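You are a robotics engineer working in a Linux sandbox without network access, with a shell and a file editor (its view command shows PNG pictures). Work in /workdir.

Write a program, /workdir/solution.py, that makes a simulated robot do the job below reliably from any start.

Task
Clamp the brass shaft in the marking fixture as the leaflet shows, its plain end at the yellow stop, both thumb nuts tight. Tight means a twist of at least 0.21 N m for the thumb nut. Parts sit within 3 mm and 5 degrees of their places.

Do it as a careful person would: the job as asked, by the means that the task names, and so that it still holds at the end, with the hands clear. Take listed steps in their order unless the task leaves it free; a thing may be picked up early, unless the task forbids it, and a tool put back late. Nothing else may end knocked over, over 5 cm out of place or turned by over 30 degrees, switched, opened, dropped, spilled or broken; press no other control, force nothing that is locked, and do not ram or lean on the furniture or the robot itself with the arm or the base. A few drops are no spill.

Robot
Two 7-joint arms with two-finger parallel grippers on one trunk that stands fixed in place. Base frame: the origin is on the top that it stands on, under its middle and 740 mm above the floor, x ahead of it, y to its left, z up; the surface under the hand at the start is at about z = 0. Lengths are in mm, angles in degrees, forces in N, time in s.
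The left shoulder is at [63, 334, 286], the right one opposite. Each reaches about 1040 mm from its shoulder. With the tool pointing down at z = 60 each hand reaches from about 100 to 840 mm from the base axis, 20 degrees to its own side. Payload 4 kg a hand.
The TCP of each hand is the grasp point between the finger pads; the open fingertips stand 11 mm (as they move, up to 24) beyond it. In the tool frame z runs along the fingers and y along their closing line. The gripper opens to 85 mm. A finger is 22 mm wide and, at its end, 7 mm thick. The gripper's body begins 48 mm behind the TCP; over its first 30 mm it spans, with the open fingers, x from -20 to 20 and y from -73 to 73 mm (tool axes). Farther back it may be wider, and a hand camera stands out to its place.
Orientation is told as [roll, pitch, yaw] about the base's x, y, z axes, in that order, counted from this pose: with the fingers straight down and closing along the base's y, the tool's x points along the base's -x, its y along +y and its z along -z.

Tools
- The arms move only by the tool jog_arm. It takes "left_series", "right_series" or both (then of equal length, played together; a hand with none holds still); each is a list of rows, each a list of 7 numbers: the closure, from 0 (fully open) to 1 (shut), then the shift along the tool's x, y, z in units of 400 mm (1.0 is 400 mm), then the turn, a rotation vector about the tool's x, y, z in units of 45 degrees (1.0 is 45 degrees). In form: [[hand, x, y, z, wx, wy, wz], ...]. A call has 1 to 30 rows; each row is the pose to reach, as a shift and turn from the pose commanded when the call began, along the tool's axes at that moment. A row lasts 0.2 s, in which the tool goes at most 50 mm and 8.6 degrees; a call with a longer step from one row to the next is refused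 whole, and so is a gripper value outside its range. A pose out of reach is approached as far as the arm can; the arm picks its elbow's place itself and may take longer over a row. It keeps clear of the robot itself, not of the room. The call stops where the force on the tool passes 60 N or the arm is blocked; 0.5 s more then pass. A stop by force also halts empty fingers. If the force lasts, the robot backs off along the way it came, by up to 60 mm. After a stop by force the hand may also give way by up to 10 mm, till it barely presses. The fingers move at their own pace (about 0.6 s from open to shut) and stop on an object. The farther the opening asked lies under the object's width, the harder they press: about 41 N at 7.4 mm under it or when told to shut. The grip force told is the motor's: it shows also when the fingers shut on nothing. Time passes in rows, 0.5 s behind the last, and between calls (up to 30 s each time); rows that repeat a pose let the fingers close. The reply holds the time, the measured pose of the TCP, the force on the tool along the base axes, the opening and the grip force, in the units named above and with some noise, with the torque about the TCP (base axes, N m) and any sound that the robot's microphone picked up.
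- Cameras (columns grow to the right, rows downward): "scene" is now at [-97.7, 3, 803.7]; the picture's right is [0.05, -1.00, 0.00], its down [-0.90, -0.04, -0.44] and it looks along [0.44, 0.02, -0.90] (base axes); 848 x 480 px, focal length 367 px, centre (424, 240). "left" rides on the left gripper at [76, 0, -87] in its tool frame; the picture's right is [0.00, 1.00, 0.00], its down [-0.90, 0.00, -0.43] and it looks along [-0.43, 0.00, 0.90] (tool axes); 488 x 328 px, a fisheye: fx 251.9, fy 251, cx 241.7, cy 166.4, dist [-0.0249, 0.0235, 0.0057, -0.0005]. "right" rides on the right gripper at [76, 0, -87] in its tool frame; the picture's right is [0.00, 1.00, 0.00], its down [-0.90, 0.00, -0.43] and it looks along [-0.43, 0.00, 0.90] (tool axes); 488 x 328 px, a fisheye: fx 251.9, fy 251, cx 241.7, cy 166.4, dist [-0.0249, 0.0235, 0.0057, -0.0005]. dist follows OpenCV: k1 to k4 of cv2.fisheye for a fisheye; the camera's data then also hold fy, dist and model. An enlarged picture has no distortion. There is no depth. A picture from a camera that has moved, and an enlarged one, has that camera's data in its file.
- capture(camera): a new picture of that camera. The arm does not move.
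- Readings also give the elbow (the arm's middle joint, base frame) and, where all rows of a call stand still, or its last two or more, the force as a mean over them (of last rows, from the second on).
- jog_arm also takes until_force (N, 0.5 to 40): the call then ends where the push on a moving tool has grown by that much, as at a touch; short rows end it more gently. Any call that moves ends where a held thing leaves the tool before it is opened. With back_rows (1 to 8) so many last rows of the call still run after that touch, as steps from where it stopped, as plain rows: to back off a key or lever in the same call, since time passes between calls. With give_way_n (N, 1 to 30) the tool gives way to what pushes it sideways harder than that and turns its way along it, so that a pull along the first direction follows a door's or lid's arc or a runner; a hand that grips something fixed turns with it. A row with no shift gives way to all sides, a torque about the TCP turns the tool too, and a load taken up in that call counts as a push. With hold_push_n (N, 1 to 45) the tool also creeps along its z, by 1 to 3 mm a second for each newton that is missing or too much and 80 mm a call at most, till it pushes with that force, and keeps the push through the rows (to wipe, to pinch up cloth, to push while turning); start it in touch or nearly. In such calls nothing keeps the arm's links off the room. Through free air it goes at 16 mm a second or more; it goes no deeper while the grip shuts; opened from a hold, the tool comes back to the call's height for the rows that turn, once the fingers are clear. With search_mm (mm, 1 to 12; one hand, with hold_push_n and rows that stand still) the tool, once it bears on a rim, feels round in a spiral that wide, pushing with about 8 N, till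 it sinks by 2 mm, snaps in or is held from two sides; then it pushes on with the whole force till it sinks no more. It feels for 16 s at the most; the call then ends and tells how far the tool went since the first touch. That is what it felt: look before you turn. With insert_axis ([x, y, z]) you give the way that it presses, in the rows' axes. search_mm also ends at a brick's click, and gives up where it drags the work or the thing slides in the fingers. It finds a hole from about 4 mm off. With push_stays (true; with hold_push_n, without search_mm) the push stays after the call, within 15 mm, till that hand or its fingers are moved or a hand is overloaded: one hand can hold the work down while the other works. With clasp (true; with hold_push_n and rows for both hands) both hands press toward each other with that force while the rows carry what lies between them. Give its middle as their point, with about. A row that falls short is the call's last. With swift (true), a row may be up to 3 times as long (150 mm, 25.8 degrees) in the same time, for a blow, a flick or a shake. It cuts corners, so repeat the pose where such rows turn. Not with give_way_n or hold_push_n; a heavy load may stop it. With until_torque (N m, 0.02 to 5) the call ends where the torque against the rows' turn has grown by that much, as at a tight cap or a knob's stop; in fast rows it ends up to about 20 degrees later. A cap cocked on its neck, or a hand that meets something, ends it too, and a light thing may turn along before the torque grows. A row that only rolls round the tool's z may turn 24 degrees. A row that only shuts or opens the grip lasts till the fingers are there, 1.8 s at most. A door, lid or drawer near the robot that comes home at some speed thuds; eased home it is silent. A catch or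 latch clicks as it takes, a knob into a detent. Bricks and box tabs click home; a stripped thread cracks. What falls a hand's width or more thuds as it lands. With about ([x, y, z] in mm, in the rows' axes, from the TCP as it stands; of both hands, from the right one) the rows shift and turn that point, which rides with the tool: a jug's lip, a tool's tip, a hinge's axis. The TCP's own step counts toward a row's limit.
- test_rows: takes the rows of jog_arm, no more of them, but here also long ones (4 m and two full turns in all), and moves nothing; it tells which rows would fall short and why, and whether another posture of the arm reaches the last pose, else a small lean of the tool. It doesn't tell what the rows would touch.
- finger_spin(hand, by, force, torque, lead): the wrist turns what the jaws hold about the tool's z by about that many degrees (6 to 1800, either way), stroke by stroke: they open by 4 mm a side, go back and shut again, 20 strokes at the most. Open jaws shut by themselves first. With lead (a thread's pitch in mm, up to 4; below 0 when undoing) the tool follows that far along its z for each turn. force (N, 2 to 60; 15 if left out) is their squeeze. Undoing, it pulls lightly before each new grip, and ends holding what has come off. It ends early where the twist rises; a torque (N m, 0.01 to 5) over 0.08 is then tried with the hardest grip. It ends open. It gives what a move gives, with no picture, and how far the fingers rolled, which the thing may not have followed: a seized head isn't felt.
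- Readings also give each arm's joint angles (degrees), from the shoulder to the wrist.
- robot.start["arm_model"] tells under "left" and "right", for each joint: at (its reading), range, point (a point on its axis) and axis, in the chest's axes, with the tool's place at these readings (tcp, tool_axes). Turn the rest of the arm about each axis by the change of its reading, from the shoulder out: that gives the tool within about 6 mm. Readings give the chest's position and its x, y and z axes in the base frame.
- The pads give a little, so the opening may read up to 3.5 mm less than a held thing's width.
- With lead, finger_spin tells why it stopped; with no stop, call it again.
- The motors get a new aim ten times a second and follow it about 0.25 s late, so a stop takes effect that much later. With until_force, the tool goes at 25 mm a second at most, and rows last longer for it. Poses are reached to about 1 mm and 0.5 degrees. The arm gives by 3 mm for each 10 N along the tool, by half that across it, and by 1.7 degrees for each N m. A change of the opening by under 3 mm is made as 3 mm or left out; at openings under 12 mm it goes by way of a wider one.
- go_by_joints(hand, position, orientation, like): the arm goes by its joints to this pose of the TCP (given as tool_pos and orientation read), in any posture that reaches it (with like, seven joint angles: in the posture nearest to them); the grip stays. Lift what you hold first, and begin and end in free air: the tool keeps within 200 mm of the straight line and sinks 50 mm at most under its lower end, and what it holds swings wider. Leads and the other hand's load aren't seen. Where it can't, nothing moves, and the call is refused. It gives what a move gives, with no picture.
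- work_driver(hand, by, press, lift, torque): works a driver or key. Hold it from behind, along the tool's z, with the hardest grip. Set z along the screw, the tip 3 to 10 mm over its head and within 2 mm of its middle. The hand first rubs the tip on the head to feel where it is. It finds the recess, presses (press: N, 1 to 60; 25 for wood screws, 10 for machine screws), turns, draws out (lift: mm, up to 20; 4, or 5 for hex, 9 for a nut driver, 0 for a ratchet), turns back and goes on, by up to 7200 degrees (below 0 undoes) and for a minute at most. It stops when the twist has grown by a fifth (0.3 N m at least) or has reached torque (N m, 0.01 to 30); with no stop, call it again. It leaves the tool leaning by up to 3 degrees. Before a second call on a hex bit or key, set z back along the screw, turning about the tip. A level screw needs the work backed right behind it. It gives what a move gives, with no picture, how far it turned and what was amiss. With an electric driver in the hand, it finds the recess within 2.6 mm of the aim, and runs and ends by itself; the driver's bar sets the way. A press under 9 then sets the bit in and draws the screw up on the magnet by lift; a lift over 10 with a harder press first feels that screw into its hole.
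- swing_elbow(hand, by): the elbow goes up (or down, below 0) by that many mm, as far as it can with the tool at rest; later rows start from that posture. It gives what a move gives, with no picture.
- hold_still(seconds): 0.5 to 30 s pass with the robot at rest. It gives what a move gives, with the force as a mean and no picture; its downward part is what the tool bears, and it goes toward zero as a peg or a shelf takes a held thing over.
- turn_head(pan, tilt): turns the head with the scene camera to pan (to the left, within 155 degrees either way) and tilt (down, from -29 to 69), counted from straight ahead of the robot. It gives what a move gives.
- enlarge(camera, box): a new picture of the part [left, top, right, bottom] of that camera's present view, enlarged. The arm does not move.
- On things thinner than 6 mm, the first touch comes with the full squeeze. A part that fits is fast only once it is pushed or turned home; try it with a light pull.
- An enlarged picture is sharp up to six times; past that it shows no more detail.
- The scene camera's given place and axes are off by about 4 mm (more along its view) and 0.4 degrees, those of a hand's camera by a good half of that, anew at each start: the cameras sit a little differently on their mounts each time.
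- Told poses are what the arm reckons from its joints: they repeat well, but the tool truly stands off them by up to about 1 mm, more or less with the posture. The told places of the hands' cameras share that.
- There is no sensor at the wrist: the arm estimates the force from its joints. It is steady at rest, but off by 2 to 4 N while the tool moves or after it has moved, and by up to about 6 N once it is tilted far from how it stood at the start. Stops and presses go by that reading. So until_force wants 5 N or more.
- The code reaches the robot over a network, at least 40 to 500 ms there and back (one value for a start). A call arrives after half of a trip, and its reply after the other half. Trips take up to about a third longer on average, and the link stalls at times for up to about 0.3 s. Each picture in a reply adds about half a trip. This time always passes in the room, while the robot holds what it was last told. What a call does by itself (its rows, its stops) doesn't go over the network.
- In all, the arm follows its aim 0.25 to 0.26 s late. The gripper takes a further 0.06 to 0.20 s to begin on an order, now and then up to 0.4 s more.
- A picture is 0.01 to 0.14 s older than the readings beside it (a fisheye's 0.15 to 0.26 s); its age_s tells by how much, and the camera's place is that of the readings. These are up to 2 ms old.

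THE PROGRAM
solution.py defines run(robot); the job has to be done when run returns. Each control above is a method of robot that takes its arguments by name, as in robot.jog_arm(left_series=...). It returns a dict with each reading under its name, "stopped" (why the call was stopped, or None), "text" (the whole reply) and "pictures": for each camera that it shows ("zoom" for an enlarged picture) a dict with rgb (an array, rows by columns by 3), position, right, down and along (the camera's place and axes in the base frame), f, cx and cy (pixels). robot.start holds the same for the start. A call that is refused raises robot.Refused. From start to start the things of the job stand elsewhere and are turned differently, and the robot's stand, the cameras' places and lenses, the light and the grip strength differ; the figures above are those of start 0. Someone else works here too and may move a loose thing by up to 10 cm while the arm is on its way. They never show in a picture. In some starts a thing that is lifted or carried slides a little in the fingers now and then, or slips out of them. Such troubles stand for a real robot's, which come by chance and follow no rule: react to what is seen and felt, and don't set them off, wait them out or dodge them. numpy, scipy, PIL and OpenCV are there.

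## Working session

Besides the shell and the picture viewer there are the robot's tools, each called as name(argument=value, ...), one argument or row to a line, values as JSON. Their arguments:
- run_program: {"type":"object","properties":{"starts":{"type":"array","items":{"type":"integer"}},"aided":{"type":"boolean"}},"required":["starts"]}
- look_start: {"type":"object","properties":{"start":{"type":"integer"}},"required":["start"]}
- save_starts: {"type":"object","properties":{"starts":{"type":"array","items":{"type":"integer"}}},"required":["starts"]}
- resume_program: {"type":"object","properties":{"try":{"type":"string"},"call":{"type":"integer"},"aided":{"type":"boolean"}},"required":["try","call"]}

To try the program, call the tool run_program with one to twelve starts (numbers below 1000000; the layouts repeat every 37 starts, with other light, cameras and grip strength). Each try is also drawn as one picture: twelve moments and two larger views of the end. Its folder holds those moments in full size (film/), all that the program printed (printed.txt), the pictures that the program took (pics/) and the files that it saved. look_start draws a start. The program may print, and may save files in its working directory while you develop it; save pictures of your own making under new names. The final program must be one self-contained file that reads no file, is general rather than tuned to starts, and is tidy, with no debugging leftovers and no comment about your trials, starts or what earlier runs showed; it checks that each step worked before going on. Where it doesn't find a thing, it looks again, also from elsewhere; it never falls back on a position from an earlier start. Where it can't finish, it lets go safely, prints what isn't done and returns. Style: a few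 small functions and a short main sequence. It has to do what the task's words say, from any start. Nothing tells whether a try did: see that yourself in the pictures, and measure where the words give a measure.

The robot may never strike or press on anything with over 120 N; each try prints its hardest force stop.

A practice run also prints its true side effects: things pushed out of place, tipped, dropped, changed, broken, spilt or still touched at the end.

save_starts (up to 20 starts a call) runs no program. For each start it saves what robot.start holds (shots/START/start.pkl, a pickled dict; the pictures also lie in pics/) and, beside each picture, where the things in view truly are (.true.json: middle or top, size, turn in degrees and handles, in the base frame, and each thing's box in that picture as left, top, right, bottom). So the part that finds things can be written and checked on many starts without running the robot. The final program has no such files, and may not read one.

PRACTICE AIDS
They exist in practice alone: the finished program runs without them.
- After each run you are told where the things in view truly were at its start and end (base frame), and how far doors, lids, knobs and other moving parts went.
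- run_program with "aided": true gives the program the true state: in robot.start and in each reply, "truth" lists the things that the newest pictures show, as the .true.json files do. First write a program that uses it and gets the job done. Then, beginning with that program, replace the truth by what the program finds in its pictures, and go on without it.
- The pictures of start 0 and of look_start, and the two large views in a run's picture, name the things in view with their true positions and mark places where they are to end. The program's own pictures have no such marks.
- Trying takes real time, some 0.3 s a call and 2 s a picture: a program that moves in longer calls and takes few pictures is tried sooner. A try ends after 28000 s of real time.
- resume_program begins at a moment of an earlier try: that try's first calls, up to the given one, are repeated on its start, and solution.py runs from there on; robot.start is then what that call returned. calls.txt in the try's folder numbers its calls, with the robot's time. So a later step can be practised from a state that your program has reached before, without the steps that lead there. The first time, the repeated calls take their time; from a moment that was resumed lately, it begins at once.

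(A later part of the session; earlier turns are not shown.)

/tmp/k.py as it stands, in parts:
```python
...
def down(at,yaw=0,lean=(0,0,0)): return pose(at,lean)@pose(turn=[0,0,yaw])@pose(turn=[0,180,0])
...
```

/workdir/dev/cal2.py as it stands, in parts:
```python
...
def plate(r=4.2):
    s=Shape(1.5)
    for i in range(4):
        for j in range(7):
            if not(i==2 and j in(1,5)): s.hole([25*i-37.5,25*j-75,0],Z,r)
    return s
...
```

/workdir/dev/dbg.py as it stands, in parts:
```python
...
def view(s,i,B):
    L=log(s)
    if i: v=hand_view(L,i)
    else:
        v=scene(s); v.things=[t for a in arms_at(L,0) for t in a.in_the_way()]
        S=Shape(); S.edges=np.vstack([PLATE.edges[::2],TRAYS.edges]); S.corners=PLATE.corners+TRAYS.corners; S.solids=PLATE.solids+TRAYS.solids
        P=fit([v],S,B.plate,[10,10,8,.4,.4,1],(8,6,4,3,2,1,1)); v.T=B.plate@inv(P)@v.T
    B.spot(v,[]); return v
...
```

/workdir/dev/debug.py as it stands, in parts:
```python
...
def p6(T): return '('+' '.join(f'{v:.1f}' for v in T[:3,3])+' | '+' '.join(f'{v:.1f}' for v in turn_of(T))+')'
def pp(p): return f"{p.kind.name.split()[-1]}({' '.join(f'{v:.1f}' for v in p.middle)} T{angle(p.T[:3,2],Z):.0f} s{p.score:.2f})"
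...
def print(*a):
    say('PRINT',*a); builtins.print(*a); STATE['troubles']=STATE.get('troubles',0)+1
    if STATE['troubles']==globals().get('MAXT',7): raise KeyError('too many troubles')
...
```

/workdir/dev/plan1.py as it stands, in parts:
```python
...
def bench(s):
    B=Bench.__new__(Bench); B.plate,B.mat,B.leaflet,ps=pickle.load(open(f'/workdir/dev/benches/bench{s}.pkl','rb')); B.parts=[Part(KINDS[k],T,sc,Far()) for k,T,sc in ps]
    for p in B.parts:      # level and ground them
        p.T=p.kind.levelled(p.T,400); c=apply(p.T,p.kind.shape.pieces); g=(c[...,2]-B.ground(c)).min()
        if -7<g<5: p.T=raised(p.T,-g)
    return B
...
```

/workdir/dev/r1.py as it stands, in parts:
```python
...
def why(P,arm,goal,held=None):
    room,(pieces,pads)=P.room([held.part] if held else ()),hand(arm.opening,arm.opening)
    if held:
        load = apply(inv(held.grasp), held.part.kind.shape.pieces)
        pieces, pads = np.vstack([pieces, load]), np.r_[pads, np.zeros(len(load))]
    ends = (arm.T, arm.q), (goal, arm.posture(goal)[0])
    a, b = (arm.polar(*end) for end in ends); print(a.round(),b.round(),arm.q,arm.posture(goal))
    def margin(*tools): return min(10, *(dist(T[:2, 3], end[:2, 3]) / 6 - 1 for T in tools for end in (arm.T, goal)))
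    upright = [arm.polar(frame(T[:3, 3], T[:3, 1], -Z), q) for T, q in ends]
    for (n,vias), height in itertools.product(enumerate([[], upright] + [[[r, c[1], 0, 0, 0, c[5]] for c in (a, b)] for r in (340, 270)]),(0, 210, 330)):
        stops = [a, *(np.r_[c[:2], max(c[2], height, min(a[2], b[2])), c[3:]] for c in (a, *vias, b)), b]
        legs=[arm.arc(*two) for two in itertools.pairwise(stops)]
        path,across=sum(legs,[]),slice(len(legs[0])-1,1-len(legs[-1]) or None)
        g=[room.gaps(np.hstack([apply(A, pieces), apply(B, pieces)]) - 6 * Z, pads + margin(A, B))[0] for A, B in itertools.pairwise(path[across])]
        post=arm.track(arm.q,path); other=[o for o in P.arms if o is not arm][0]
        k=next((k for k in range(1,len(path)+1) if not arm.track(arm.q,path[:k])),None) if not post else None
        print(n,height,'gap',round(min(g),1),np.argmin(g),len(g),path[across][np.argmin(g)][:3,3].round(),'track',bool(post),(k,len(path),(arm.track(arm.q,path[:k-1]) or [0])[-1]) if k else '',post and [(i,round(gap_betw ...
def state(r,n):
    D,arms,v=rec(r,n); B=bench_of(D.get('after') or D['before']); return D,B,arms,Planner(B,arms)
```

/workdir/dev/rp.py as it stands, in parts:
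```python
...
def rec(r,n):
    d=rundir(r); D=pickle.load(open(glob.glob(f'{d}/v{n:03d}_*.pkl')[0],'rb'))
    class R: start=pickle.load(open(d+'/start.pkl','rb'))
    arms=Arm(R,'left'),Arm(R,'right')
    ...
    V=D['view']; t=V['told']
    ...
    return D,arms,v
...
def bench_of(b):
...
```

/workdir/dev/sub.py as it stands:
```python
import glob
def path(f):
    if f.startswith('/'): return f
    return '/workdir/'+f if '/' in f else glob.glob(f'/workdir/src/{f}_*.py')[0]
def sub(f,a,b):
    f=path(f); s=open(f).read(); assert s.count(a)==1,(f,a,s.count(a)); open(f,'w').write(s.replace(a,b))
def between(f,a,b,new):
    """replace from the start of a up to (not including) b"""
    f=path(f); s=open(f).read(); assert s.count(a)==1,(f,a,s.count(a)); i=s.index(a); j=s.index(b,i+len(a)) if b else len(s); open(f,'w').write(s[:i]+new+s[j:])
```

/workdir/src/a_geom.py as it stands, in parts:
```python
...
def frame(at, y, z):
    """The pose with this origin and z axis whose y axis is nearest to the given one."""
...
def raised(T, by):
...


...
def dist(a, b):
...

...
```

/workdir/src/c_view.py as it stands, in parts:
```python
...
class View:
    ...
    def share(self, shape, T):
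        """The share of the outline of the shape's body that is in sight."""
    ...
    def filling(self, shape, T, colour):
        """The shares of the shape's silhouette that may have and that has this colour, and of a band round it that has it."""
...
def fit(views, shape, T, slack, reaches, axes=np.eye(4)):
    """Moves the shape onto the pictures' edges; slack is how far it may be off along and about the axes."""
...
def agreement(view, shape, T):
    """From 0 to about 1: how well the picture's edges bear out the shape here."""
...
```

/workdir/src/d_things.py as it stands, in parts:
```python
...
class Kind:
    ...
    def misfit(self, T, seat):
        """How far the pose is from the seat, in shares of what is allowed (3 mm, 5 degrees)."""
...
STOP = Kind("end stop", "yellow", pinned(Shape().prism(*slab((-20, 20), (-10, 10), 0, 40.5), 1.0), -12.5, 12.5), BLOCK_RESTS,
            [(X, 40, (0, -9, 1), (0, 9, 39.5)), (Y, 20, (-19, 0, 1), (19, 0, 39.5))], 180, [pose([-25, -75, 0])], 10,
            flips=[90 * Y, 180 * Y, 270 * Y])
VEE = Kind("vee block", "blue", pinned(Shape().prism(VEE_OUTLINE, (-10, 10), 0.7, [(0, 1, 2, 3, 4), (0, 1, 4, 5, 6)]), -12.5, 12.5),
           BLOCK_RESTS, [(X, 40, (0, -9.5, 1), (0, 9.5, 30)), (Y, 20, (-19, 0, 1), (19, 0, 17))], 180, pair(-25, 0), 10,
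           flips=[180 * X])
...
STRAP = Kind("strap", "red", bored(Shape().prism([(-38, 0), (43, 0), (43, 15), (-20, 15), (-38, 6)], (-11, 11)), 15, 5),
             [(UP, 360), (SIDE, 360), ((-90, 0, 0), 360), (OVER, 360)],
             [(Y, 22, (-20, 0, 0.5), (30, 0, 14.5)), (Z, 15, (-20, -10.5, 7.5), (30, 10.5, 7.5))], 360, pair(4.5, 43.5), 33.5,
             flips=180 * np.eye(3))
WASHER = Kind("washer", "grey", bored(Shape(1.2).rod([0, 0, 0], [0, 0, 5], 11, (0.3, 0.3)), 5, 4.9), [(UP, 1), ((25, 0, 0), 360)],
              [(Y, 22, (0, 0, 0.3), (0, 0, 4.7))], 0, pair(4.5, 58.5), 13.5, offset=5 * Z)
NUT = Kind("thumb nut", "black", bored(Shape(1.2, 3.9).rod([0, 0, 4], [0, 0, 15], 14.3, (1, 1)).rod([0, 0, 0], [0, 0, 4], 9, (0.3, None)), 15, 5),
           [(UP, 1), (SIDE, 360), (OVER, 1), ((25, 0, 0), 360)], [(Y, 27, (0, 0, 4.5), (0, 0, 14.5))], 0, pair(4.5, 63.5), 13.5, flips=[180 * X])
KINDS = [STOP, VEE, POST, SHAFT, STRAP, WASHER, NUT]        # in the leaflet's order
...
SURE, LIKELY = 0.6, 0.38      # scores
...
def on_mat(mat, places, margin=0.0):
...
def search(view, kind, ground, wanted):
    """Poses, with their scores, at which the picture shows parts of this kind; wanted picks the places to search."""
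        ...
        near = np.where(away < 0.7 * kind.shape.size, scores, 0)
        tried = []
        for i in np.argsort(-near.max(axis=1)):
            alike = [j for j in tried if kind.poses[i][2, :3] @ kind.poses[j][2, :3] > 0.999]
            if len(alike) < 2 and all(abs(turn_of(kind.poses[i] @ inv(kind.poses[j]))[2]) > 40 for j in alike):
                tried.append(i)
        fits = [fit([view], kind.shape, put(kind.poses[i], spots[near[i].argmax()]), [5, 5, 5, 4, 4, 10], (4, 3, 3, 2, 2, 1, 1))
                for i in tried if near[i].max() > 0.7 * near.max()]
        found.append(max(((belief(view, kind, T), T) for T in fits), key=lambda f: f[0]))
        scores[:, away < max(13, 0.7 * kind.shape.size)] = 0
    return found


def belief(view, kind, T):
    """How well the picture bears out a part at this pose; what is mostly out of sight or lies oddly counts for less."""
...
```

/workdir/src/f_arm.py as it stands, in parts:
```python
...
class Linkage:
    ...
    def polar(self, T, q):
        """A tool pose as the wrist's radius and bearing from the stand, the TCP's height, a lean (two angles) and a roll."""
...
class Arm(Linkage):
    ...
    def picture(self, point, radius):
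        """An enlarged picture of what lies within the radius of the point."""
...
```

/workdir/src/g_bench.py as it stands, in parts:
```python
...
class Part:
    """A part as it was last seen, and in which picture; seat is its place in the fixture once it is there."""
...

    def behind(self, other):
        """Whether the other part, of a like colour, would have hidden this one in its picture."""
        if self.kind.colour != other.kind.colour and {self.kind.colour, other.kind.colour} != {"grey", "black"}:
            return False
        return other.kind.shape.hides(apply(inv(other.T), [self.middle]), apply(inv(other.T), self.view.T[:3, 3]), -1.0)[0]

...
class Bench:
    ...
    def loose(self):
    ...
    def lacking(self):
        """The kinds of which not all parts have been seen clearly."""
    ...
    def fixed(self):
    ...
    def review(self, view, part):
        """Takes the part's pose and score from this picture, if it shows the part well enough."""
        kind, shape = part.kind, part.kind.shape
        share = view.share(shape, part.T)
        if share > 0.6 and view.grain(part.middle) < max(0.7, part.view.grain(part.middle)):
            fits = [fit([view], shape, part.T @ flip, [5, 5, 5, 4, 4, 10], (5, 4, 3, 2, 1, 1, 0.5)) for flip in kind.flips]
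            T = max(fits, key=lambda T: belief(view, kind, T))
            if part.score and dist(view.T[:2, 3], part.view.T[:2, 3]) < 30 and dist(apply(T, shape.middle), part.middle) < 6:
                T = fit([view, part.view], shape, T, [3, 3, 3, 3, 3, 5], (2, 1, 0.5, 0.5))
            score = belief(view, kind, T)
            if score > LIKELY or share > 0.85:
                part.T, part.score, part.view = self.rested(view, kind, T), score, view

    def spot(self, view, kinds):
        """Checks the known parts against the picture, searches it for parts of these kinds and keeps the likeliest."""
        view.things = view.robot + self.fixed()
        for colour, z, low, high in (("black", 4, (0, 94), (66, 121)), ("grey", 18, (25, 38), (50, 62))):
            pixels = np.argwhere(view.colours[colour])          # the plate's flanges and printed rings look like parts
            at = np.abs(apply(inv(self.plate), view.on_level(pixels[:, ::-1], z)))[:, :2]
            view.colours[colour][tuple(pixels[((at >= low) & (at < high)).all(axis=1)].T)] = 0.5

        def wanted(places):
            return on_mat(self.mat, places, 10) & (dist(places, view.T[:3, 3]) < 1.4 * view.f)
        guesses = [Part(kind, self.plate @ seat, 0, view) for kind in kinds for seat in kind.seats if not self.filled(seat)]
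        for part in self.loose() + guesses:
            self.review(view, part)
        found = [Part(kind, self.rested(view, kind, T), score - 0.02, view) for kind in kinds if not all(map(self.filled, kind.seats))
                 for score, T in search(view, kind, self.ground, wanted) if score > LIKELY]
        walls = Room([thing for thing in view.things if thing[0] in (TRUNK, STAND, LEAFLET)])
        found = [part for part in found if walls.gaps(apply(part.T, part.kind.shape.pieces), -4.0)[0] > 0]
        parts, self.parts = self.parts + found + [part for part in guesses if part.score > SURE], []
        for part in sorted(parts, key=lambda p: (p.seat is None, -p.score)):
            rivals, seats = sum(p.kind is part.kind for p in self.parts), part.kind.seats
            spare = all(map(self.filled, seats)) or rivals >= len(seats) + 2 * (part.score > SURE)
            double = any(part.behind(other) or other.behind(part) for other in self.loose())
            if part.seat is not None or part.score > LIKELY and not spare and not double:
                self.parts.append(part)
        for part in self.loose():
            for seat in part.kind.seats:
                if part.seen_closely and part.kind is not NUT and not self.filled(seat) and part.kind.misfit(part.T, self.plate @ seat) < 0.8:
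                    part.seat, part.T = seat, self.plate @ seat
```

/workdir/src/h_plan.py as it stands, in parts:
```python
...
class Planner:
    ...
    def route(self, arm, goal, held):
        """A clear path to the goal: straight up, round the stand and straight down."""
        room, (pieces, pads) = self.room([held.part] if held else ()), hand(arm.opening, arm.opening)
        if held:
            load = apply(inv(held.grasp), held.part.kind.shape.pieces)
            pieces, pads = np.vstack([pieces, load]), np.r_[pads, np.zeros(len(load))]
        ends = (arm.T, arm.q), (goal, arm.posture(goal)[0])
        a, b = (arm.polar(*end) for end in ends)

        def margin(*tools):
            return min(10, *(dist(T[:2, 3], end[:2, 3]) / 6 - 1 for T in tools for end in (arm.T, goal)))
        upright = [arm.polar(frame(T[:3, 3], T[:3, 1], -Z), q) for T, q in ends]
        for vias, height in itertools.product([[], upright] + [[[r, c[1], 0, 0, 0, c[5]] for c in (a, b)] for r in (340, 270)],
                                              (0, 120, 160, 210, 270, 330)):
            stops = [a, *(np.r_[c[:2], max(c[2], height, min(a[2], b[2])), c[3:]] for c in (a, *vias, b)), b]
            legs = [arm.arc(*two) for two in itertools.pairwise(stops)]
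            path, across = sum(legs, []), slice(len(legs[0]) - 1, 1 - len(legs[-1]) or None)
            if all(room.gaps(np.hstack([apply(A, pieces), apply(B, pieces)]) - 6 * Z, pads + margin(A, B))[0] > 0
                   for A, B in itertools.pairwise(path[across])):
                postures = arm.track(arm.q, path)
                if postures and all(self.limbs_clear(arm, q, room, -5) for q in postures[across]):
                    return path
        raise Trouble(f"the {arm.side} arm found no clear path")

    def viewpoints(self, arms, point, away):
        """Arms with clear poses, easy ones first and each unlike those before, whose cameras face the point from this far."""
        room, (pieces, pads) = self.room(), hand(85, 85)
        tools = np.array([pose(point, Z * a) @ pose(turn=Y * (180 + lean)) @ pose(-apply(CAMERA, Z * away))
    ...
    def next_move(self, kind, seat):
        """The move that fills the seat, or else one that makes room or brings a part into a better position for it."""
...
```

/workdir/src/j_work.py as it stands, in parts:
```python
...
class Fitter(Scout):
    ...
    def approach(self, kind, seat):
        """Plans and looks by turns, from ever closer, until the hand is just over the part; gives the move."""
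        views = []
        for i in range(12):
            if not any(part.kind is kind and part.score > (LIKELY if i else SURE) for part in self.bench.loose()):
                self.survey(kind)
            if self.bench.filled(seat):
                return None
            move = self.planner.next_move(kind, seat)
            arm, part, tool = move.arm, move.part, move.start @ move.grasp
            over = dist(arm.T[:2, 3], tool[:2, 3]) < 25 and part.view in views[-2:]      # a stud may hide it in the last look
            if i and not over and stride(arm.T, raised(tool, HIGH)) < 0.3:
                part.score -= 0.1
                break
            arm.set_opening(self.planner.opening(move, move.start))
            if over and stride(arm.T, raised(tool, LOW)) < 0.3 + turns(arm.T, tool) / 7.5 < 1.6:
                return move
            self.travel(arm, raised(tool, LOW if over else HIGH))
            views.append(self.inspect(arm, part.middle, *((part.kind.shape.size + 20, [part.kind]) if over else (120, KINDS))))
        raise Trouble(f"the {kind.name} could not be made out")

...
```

View /tmp/a.png

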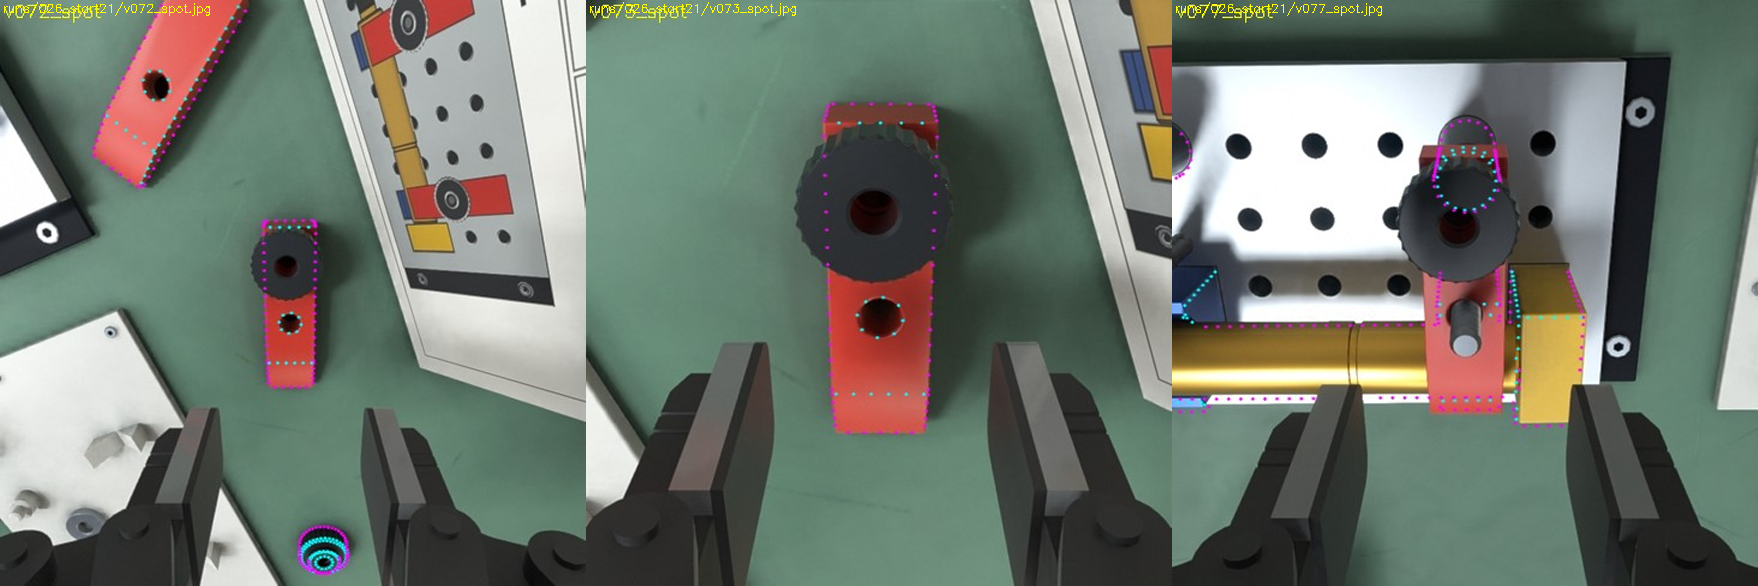

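```bash
cd /workdir/dev; ./py - <<'E'
from r1 import *
for n in (4,11,66,72,73,77):
    D,arms,v=rec('026_start21',n); B=bench_of(D['before']); v.things=v.robot+B.fixed()
    print(n,[pp(p) for p in B.parts if p.kind is NUT])
    for sc,T in search(v,NUT,B.ground,lambda p:on_mat(B.mat,p,10)): print('   ',pp(Part(NUT,T,sc)),round(agreement(v,NUT.shape,T),2),np.round(v.filling(NUT.shape,T,'black'),2),round(v.share(NUT.shape,T),2))
D,arms,v=rec('026_start21',103); B=bench_of(D['after']); print(p6(B.plate),p6(bench_of(rec('026_start21',102)[0]['before']).plate))
for p in B.loose():
    if p.kind is WASHER: print(pp(p),[WASHER.misfit(p.T,B.plate@s) for s in WASHER.seats],[ (B.plate@s)[:3,3] for s in WASHER.seats])
E
```

```text
4 ['nut(347.1 -384.5 8.6 T180 s1.11)', 'nut(404.2 -213.3 8.6 T0 s0.80)']
    nut(393.1 -211.1 18.6 T0 s0.62) 0.49 [1. 1. 0.] 1.0
    nut(444.5 -229.1 14.6 T89 s0.15) 0.5 [0.7 0.3 0. ] 0.26
    nut(398.0 -208.0 10.3 T1 s0.28) 0.27 [0.8 0.7 0.3] 1.0
    nut(393.2 -225.1 13.9 T91 s0.11) 0.07 [0.6 0.6 0.4] 1.0
    nut(308.1 -315.3 8.3 T179 s0.10) 0.18 [0.5 0.2 0.1] 0.63
    nut(408.6 -216.2 10.9 T25 s0.25) 0.16 [0.8 0.4 0.3] 1.0
    nut(442.9 -243.2 14.9 T89 s0.04) 0.36 [0.4 0.2 0. ] 0.32
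    nut(386.8 -200.4 13.9 T92 s0.17) 0.08 [0.7 0.7 0.3] 1.0
    nut(412.0 -208.6 15.9 T89 s0.17) 0.08 [0.7 0.3 0.3] 1.0
    nut(377.2 -210.4 10.2 T25 s0.12) 0.11 [0.6 0.6 0.3] 1.0
11 ['nut(347.1 -384.5 8.6 T180 s1.11)', 'nut(393.1 -211.1 18.6 T0 s0.60)']
    nut(442.4 51.3 14.4 T92 s0.10) 0.64 [0.3 0.1 0. ] 0.63
    nut(322.8 257.5 10.5 T26 s0.11) 0.17 [0.7 0.1 0. ] 0.74
    nut(330.5 185.9 14.7 T90 s0.04) 0.06 [0.6 0.1 0. ] 1.0
    nut(330.1 172.8 14.0 T90 s0.03) 0.03 [0.6 0.1 0. ] 1.0
    nut(330.2 201.1 13.8 T91 s0.04) 0.03 [0.6 0.1 0. ] 1.0
    nut(325.3 230.8 14.4 T90 s0.05) 0.03 [0.6 0.1 0. ] 1.0
    nut(532.1 205.3 13.5 T91 s0.10) 0.34 [0.6 0.2 0. ] 0.34
    nut(329.8 237.1 13.5 T89 s0.05) 0.02 [0.7 0.1 0. ] 1.0
    nut(396.3 277.8 14.1 T90 s0.00) 0.01 [0.3 0.3 0. ] 0.0
    nut(563.2 213.8 12.9 T92 s0.02) 0.44 [0.3 0.1 0. ] 0.28
66 ['nut(346.8 -382.8 8.9 T180 s1.14)', 'nut(442.5 51.8 14.0 T90 s0.75)']
    nut(349.7 -385.6 10.9 T180 s0.89) 0.92 [1.  0.9 0. ] 1.0
    nut(389.6 -202.8 10.1 T2 s0.67) 0.55 [1.  0.4 0. ] 0.61
    nut(366.0 -385.3 12.5 T25 s0.18) 0.12 [0.7 0.3 0.2] 1.0
    nut(338.0 -386.3 9.9 T26 s0.11) 0.2 [0.5 0.5 0.3] 1.0
    nut(220.9 -155.8 20.5 T90 s0.09) 0.19 [0.7 0.6 0.6] 0.5
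    nut(241.0 -169.8 17.8 T91 s0.32) 0.24 [1.  0.9 0.3] 0.81
    nut(402.0 -217.6 14.2 T89 s0.15) 0.22 [0.5 0.3 0.1] 0.85
    nut(225.8 -177.2 12.1 T27 s0.11) 0.12 [0.7 0.6 0.5] 0.53
    nut(251.9 -171.2 19.4 T91 s0.29) 0.23 [1.  0.9 0.3] 1.0
    nut(293.2 -170.9 15.3 T90 s0.23) 0.23 [0.9 0.9 0.4] 0.5
72 ['nut(348.2 -386.0 8.6 T180 s0.99)', 'nut(442.5 51.8 14.0 T90 s0.75)']
    nut(348.6 -382.6 11.0 T179 s0.93) 0.99 [1.  0.8 0. ] 1.0
    nut(393.8 -211.2 16.2 T1 s0.55) 0.44 [1.  1.  0.1] 1.0
    nut(315.1 -162.7 24.3 T92 s0.31) 0.19 [0.9 0.8 0.2] 1.0
    nut(296.8 -163.2 21.4 T91 s0.30) 0.22 [0.9 0.8 0.3] 0.72
    nut(442.0 -229.9 14.8 T95 s0.21) 0.69 [0.4 0.1 0.1] 0.94
    nut(353.5 -369.3 8.6 T3 s0.21) 0.2 [0.7 0.3 0.2] 1.0
    nut(342.9 -388.9 13.4 T93 s0.25) 0.2 [0.7 0.7 0.1] 0.92
    nut(291.8 -270.6 17.9 T24 s0.01) 0.32 [0.4 0.  0. ] 0.61
    nut(323.6 -118.3 15.6 T90 s0.28) 0.07 [0.8 0.3 0.1] 0.72
    nut(357.0 -386.6 14.0 T89 s0.21) 0.19 [0.7 0.5 0.2] 1.0
73 ['nut(347.8 -385.2 8.6 T180 s1.01)', 'nut(442.5 51.8 14.0 T90 s0.75)']
    nut(394.1 -211.1 19.1 T2 s0.54) 0.38 [1.  1.  0.1] 1.0
    nut(398.4 -255.1 14.0 T93 s0.07) 0.3 [0.8 0.  0. ] 1.0
    nut(441.5 -232.6 13.5 T86 s0.21) 0.4 [0.6 0.2 0. ] 0.58
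    nut(398.4 -206.7 12.3 T24 s0.27) 0.21 [0.8 0.8 0.3] 1.0
    nut(385.6 -228.2 11.3 T91 s0.16) 0.33 [0.7 0.7 0.5] 1.0
    nut(441.7 -249.0 15.6 T97 s0.56) 0.77 [0.6 0.1 0. ] 0.77
    nut(405.9 -215.5 14.6 T90 s0.29) 0.22 [0.9 0.8 0.3] 1.0
    nut(320.5 -247.5 14.8 T89 s0.01) -0.11 [0.3 0.1 0.1] 0.44
    nut(314.6 -239.7 12.8 T25 s0.03) 0.08 [0.4 0.2 0. ] 0.43
    nut(419.3 -266.8 11.7 T25 s0.00) 0.1 [0.1 0.  0. ] 0.54
77 ['nut(347.8 -385.2 8.6 T180 s1.01)', 'nut(442.5 51.8 14.0 T90 s0.75)']
    nut(252.3 -70.8 31.2 T91 s0.20) 0.09 [0.7 0.3 0.2] 0.95
    nut(248.1 -20.5 25.9 T26 s0.14) 0.17 [0.6 0.5 0.3] 0.79
    nut(219.0 -158.2 18.6 T89 s0.26) 0.2 [0.7 0.7 0.2] 0.69
    nut(277.4 -126.4 32.3 T91 s0.21) 0.3 [1.  0.8 0.6] 0.99
    nut(249.3 -46.8 32.0 T89 s0.21) 0.28 [0.6 0.3 0.1] 1.0
    nut(245.9 -35.7 32.6 T89 s0.18) 0.24 [0.6 0.4 0.3] 1.0
    nut(250.0 -23.0 28.2 T26 s0.16) 0.16 [0.6 0.6 0.3] 0.91
    nut(277.5 -91.3 31.9 T88 s0.29) 0.3 [1.  1.  0.4] 0.64
    nut(292.1 -161.1 18.0 T89 s0.38) 0.31 [0.8 0.7 0.2] 0.73
    nut(229.3 -159.8 18.3 T89 s0.21) 0.2 [0.7 0.6 0.3] 0.78
(255.2 -58.1 18.2 | 0.0 0.0 0.2) (255.1 -58.2 18.6 | 0.0 0.0 0.1)
washer(196.6 -247.8 13.7 T26 s0.56) [np.float64(55.58789486452739), np.float64(85.44057821769762)] [array([ 259.9, -108.1,   76.7]), array([259.5,  -8.1,  76.7])]
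```

```bash
cd /workdir/dev; ./py - <<'E'
from r1 import *
for n in (4,66,72,73,77):
    D,arms,v=rec('026_start21',n); B=bench_of(D['before']); v.things=v.robot+B.fixed()
    sc,T=max((f for f in search(v,NUT,B.ground,lambda p:on_mat(B.mat,p,10)) if dist(f[1][:2,3],[395,-211])<30 or n==77),key=lambda f:f[0])
    o=[pp(Part(NUT,T,sc))]
    for sl,re in ((5,(2,2,1,1)),(15,(2,2,1,1)),(15,(2,1,1,.5,.5))):
        F=fit([v],NUT.shape,T,[sl,sl,sl,4,4,10],re); o.append(pp(Part(NUT,F,belief(v,NUT,F))))
    print(n,round(dist(v.T[:3,3],T[:3,3])),*o)
D,B,arms,P=state('026_start25',8)
m=P.next_move(STOP,STOP.seats[0]); print(pp(m.part),m.arm.side,m.cost, p6(arms[0].T),arms[0].range)
why(P,m.arm,raised(m.start@m.grasp,110))
E
```

```text
4 220 nut(393.1 -211.1 18.6 T0 s0.62) nut(395.9 -210.1 24.5 T0 s0.87) nut(396.3 -210.0 25.6 T0 s0.89) nut(396.3 -210.0 25.5 T1 s0.90)
66 265 nut(389.6 -202.8 10.1 T2 s0.67) nut(389.8 -203.1 10.7 T2 s0.69) nut(393.7 -208.2 18.9 T1 s0.73) nut(393.3 -207.8 18.1 T2 s0.72)
72 219 nut(393.8 -211.2 16.2 T1 s0.55) nut(394.6 -210.2 20.9 T2 s0.63) nut(395.4 -209.4 24.5 T1 s0.67) nut(395.5 -209.4 24.6 T1 s0.68)
73 156 nut(394.1 -211.1 19.1 T2 s0.54) nut(395.4 -209.6 23.7 T2 s0.70) nut(395.6 -209.3 24.5 T2 s0.74) nut(395.6 -209.3 24.5 T1 s0.75)
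77 238 nut(292.1 -161.1 18.0 T89 s0.38) nut(292.2 -160.9 18.2 T88 s0.37) nut(292.3 -160.6 19.5 T88 s0.36) nut(292.4 -160.6 19.8 T88 s0.36)
post(288.4 -281.0 45.3 T0 s0.83) left 3.172506829055906 (129.6 -122.9 110.2 | 116.7 67.9 -67.6) [[-175.  175.]
 [-126.  126.]
 [-175.  175.]
 [   2.  145.]
 [-175.  175.]
 [-117.  117.]
 [-175.  175.]]
[299. -47. 110. -57. -18. 108.] [670. -73. 166.   7.   3. -62.] [  29.1   49.6  -24.4  134.    68.8  -43.  -171.6] (array([73.5, 58.2,  3.2, 38. ,  4. , 87.2, 62.9]), np.float64(1.0731741983605574))
0 0 gap 20.0 0 30 [ 130. -123.  110.] track False (4, 31, array([  30.9,   45.1,  -24.7,  129.4,   77.3,  -36.7, -173.3])) None
0 210 gap 20.0 0 30 [ 130. -123.  210.] track False (1, 34, 0) None
0 330 gap 20.0 0 30 [ 130. -123.  330.] track False (1, 39, 0) None
1 0 gap 20.0 0 40 [ 130. -123.  110.] track False (2, 41, array([  29.1,   49.6,  -24.4,  134. ,   68.7,  -43. , -171.7])) None
1 210 gap 20.0 0 40 [ 130. -123.  210.] track False (1, 44, 0) None
1 330 gap 20.0 0 40 [ 130. -123.  330.] track False (1, 49, 0) None
2 0 gap 20.0 0 45 [ 130. -123.  110.] track False (2, 46, array([  29.1,   49.6,  -24.4,  134. ,   68.7,  -43. , -171.7])) None
2 210 gap 20.0 0 45 [ 130. -123.  210.] track False (1, 49, 0) None
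2 330 gap 20.0 0 45 [ 130. -123.  330.] track False (1, 54, 0) None
3 0 gap 20.0 0 47 [ 130. -123.  110.] track False (2, 48, array([  29.1,   49.6,  -24.4,  134. ,   68.7,  -43. , -171.7])) None
3 210 gap 20.0 0 47 [ 130. -123.  210.] track False (1, 51, 0) None
3 330 gap 20.0 0 47 [ 130. -123.  330.] track False (1, 56, 0) None
```

```bash
cd /workdir; dev/py - <<'E'
from sub import *
sub('h','''"""A clear path to the goal: straight up, round the stand and straight down."""''','''"""A clear path to the goal: straight up, round the stand and straight down; at worst a high one that strains a joint."""''')
sub('h',"""        upright = [arm.polar(frame(T[:3, 3], T[:3, 1], -Z), q) for T, q in ends]
""","""        upright, strained = [arm.polar(frame(T[:3, 3], T[:3, 1], -Z), q) for T, q in ends], None
""")
sub('h',"""                    return path
        raise Trouble""","""                    return path
                if vias and height > 200 and not postures:
                    strained = strained or path
        if strained:
            return strained
        raise Trouble""")
sub('d',"""        found.append(max(((belief(view, kind, T), T) for T in fits), key=lambda f: f[0]))
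""","""        T = max(fits, key=lambda T: belief(view, kind, T))
        fits = [T] + [fit([view], kind.shape, T, [12, 12, 12, 4, 4, 10], (2, 2, 1, 1))] * (view.T[2, 3] < 350)       # it may lie on another
        found.append(max(((belief(view, kind, T), T) for T in fits), key=lambda f: f[0]))
""")
sub('j',"""            if not any(part.kind is kind and part.score > (LIKELY if i else SURE) for part in self.bench.loose()):
""","""            if kind in self.bench.lacking() and not (i and any(part.kind is kind for part in self.bench.loose())):
""")
sub('g',"""        share = view.share(shape, part.T)
        if share > 0.6""","""        view.things = view.robot + self.fixed() + [p.thing for p in self.loose() if p.score > SURE and not p.like(part)]
        share = view.share(shape, part.T)
        if share > 0.6""")
between('g','    def behind(self','        return other.kind.shape.hides','''    def like(self, other):
        return self.kind.colour == other.kind.colour or {self.kind.colour, other.kind.colour} == {"grey", "black"}

    def behind(self, other):
        """Whether the other part would have hidden this one in its picture."""
''')
sub('g',"double = any(part.behind(other) or other.behind(part) for other in self.loose())","double = any(part.like(other) and (part.behind(other) or other.behind(part)) for other in self.loose())")
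sub('g',"""        view.things = view.robot + self.fixed()
        for colour""","""        for colour""")
sub('g',"""            self.review(view, part)
        found""","""            self.review(view, part)
        view.things = view.robot + self.fixed()
        found""")
E
sed -n '/def review/,$p' src/g_bench.py; cd dev; ./py - <<'E'
from r1 import *
D,B,arms,P=state('026_start25',8)
m=P.next_move(STOP,STOP.seats[0]); print(pp(m.part),m.arm.side,m.cost, len(P.route(m.arm,raised(m.start@m.grasp,110),None)))
D,B,arms,P=state('026_start29',21)
for k in range(4):
  try:
    m=P.next_move(VEE,VEE.seats[1]); print(pp(m.part),m.arm.side,m.cost,m.width,p6(m.start@m.grasp),p6(m.goal)); m.arm.opening=56;print(len(P.route(m.arm,raised(m.start@m.grasp,110),None)))
  except Trouble as e: print(e)
  P.whim=np.random.default_rng(k).normal(0, 2, (3, 3))
for n in (4,66,72,73):
    D,arms,v=rec('026_start21',n); B=bench_of(D['before']); B.spot(v,KINDS); print(n,*[pp(p) for p in B.parts if p.kind in (NUT,STRAP)])
    B.spot(v,KINDS); print(n,*[pp(p) for p in B.parts if p.kind in (NUT,STRAP)])
E
```

```text
    def review(self, view, part):
        """Takes the part's pose and score from this picture, if it shows the part well enough."""
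        kind, shape = part.kind, part.kind.shape
        view.things = view.robot + self.fixed() + [p.thing for p in self.loose() if p.score > SURE and not p.like(part)]
        share = view.share(shape, part.T)
        if share > 0.6 and view.grain(part.middle) < max(0.7, part.view.grain(part.middle)):
            fits = [fit([view], shape, part.T @ flip, [5, 5, 5, 4, 4, 10], (5, 4, 3, 2, 1, 1, 0.5)) for flip in kind.flips]
            T = max(fits, key=lambda T: belief(view, kind, T))
            if part.score and dist(view.T[:2, 3], part.view.T[:2, 3]) < 30 and dist(apply(T, shape.middle), part.middle) < 6:
                T = fit([view, part.view], shape, T, [3, 3, 3, 3, 3, 5], (2, 1, 0.5, 0.5))
            score = belief(view, kind, T)
            if score > LIKELY or share > 0.85:
                part.T, part.score, part.view = self.rested(view, kind, T), score, view

    def spot(self, view, kinds):
        """Checks the known parts against the picture, searches it for parts of these kinds and keeps the likeliest."""
        for colour, z, low, high in (("black", 4, (0, 94), (66, 121)), ("grey", 18, (25, 38), (50, 62))):
            pixels = np.argwhere(view.colours[colour])          # the plate's flanges and printed rings look like parts
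            at = np.abs(apply(inv(self.plate), view.on_level(pixels[:, ::-1], z)))[:, :2]
            view.colours[colour][tuple(pixels[((at >= low) & (at < high)).all(axis=1)].T)] = 0.5

        def wanted(places):
            return on_mat(self.mat, places, 10) & (dist(places, view.T[:3, 3]) < 1.4 * view.f)
        guesses = [Part(kind, self.plate @ seat, 0, view) for kind in kinds for seat in kind.seats if not self.filled(seat)]
        for part in self.loose() + guesses:
            self.review(view, part)
        view.things = view.robot + self.fixed()
        found = [Part(kind, self.rested(view, kind, T), score - 0.02, view) for kind in kinds if not all(map(self.filled, kind.seats))
                 for score, T in search(view, kind, self.ground, wanted) if score > LIKELY]
        walls = Room([thing for thing in view.things if thing[0] in (TRUNK, STAND, LEAFLET)])
        found = [part for part in found if walls.gaps(apply(part.T, part.kind.shape.pieces), -4.0)[0] > 0]
        parts, self.parts = self.parts + found + [part for part in guesses if part.score > SURE], []
        for part in sorted(parts, key=lambda p: (p.seat is None, -p.score)):
            rivals, seats = sum(p.kind is part.kind for p in self.parts), part.kind.seats
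            spare = all(map(self.filled, seats)) or rivals >= len(seats) + 2 * (part.score > SURE)
            double = any(part.like(other) and (part.behind(other) or other.behind(part)) for other in self.loose())
            if part.seat is not None or part.score > LIKELY and not spare and not double:
                self.parts.append(part)
        for part in self.loose():
            for seat in part.kind.seats:
                if part.seen_closely and part.kind is not NUT and not self.filled(seat) and part.kind.misfit(part.T, self.plate @ seat) < 0.8:
                    part.seat, part.T = seat, self.plate @ seat


post(288.4 -281.0 45.3 T0 s0.83) left 3.172506829055906 44
block(265.5 -178.5 29.4 T90 s0.84) left 11.363100955726742 40 (264.5 -196.0 58.8 | -106.8 113.3 28.6) (281.1 -155.2 19.4 | 0.0 0.0 -0.0)
39
block(265.5 -178.5 29.4 T90 s0.84) left 16.279839141542997 40 (264.5 -196.0 58.8 | -106.8 113.3 28.6) (281.1 -155.2 19.4 | 0.0 0.0 180.0)
39
block(265.5 -178.5 29.4 T90 s0.84) left 15.563537031852682 40 (264.5 -196.0 58.8 | -106.8 113.3 28.6) (281.1 -155.2 19.4 | 0.0 0.0 180.0)
39
block(265.5 -178.5 29.4 T90 s0.84) left 16.1089556318798 40 (264.5 -196.0 58.8 | -106.8 113.3 28.6) (281.1 -155.2 19.4 | 0.0 0.0 -0.0)
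39Traceback (most recent call last):
  File "<stdin>", line 11, in <module>
  File "<string>", line 1025, in spot
  File "<string>", line 597, in search
TypeError: can't multiply sequence by non-int of type 'numpy.bool'
```

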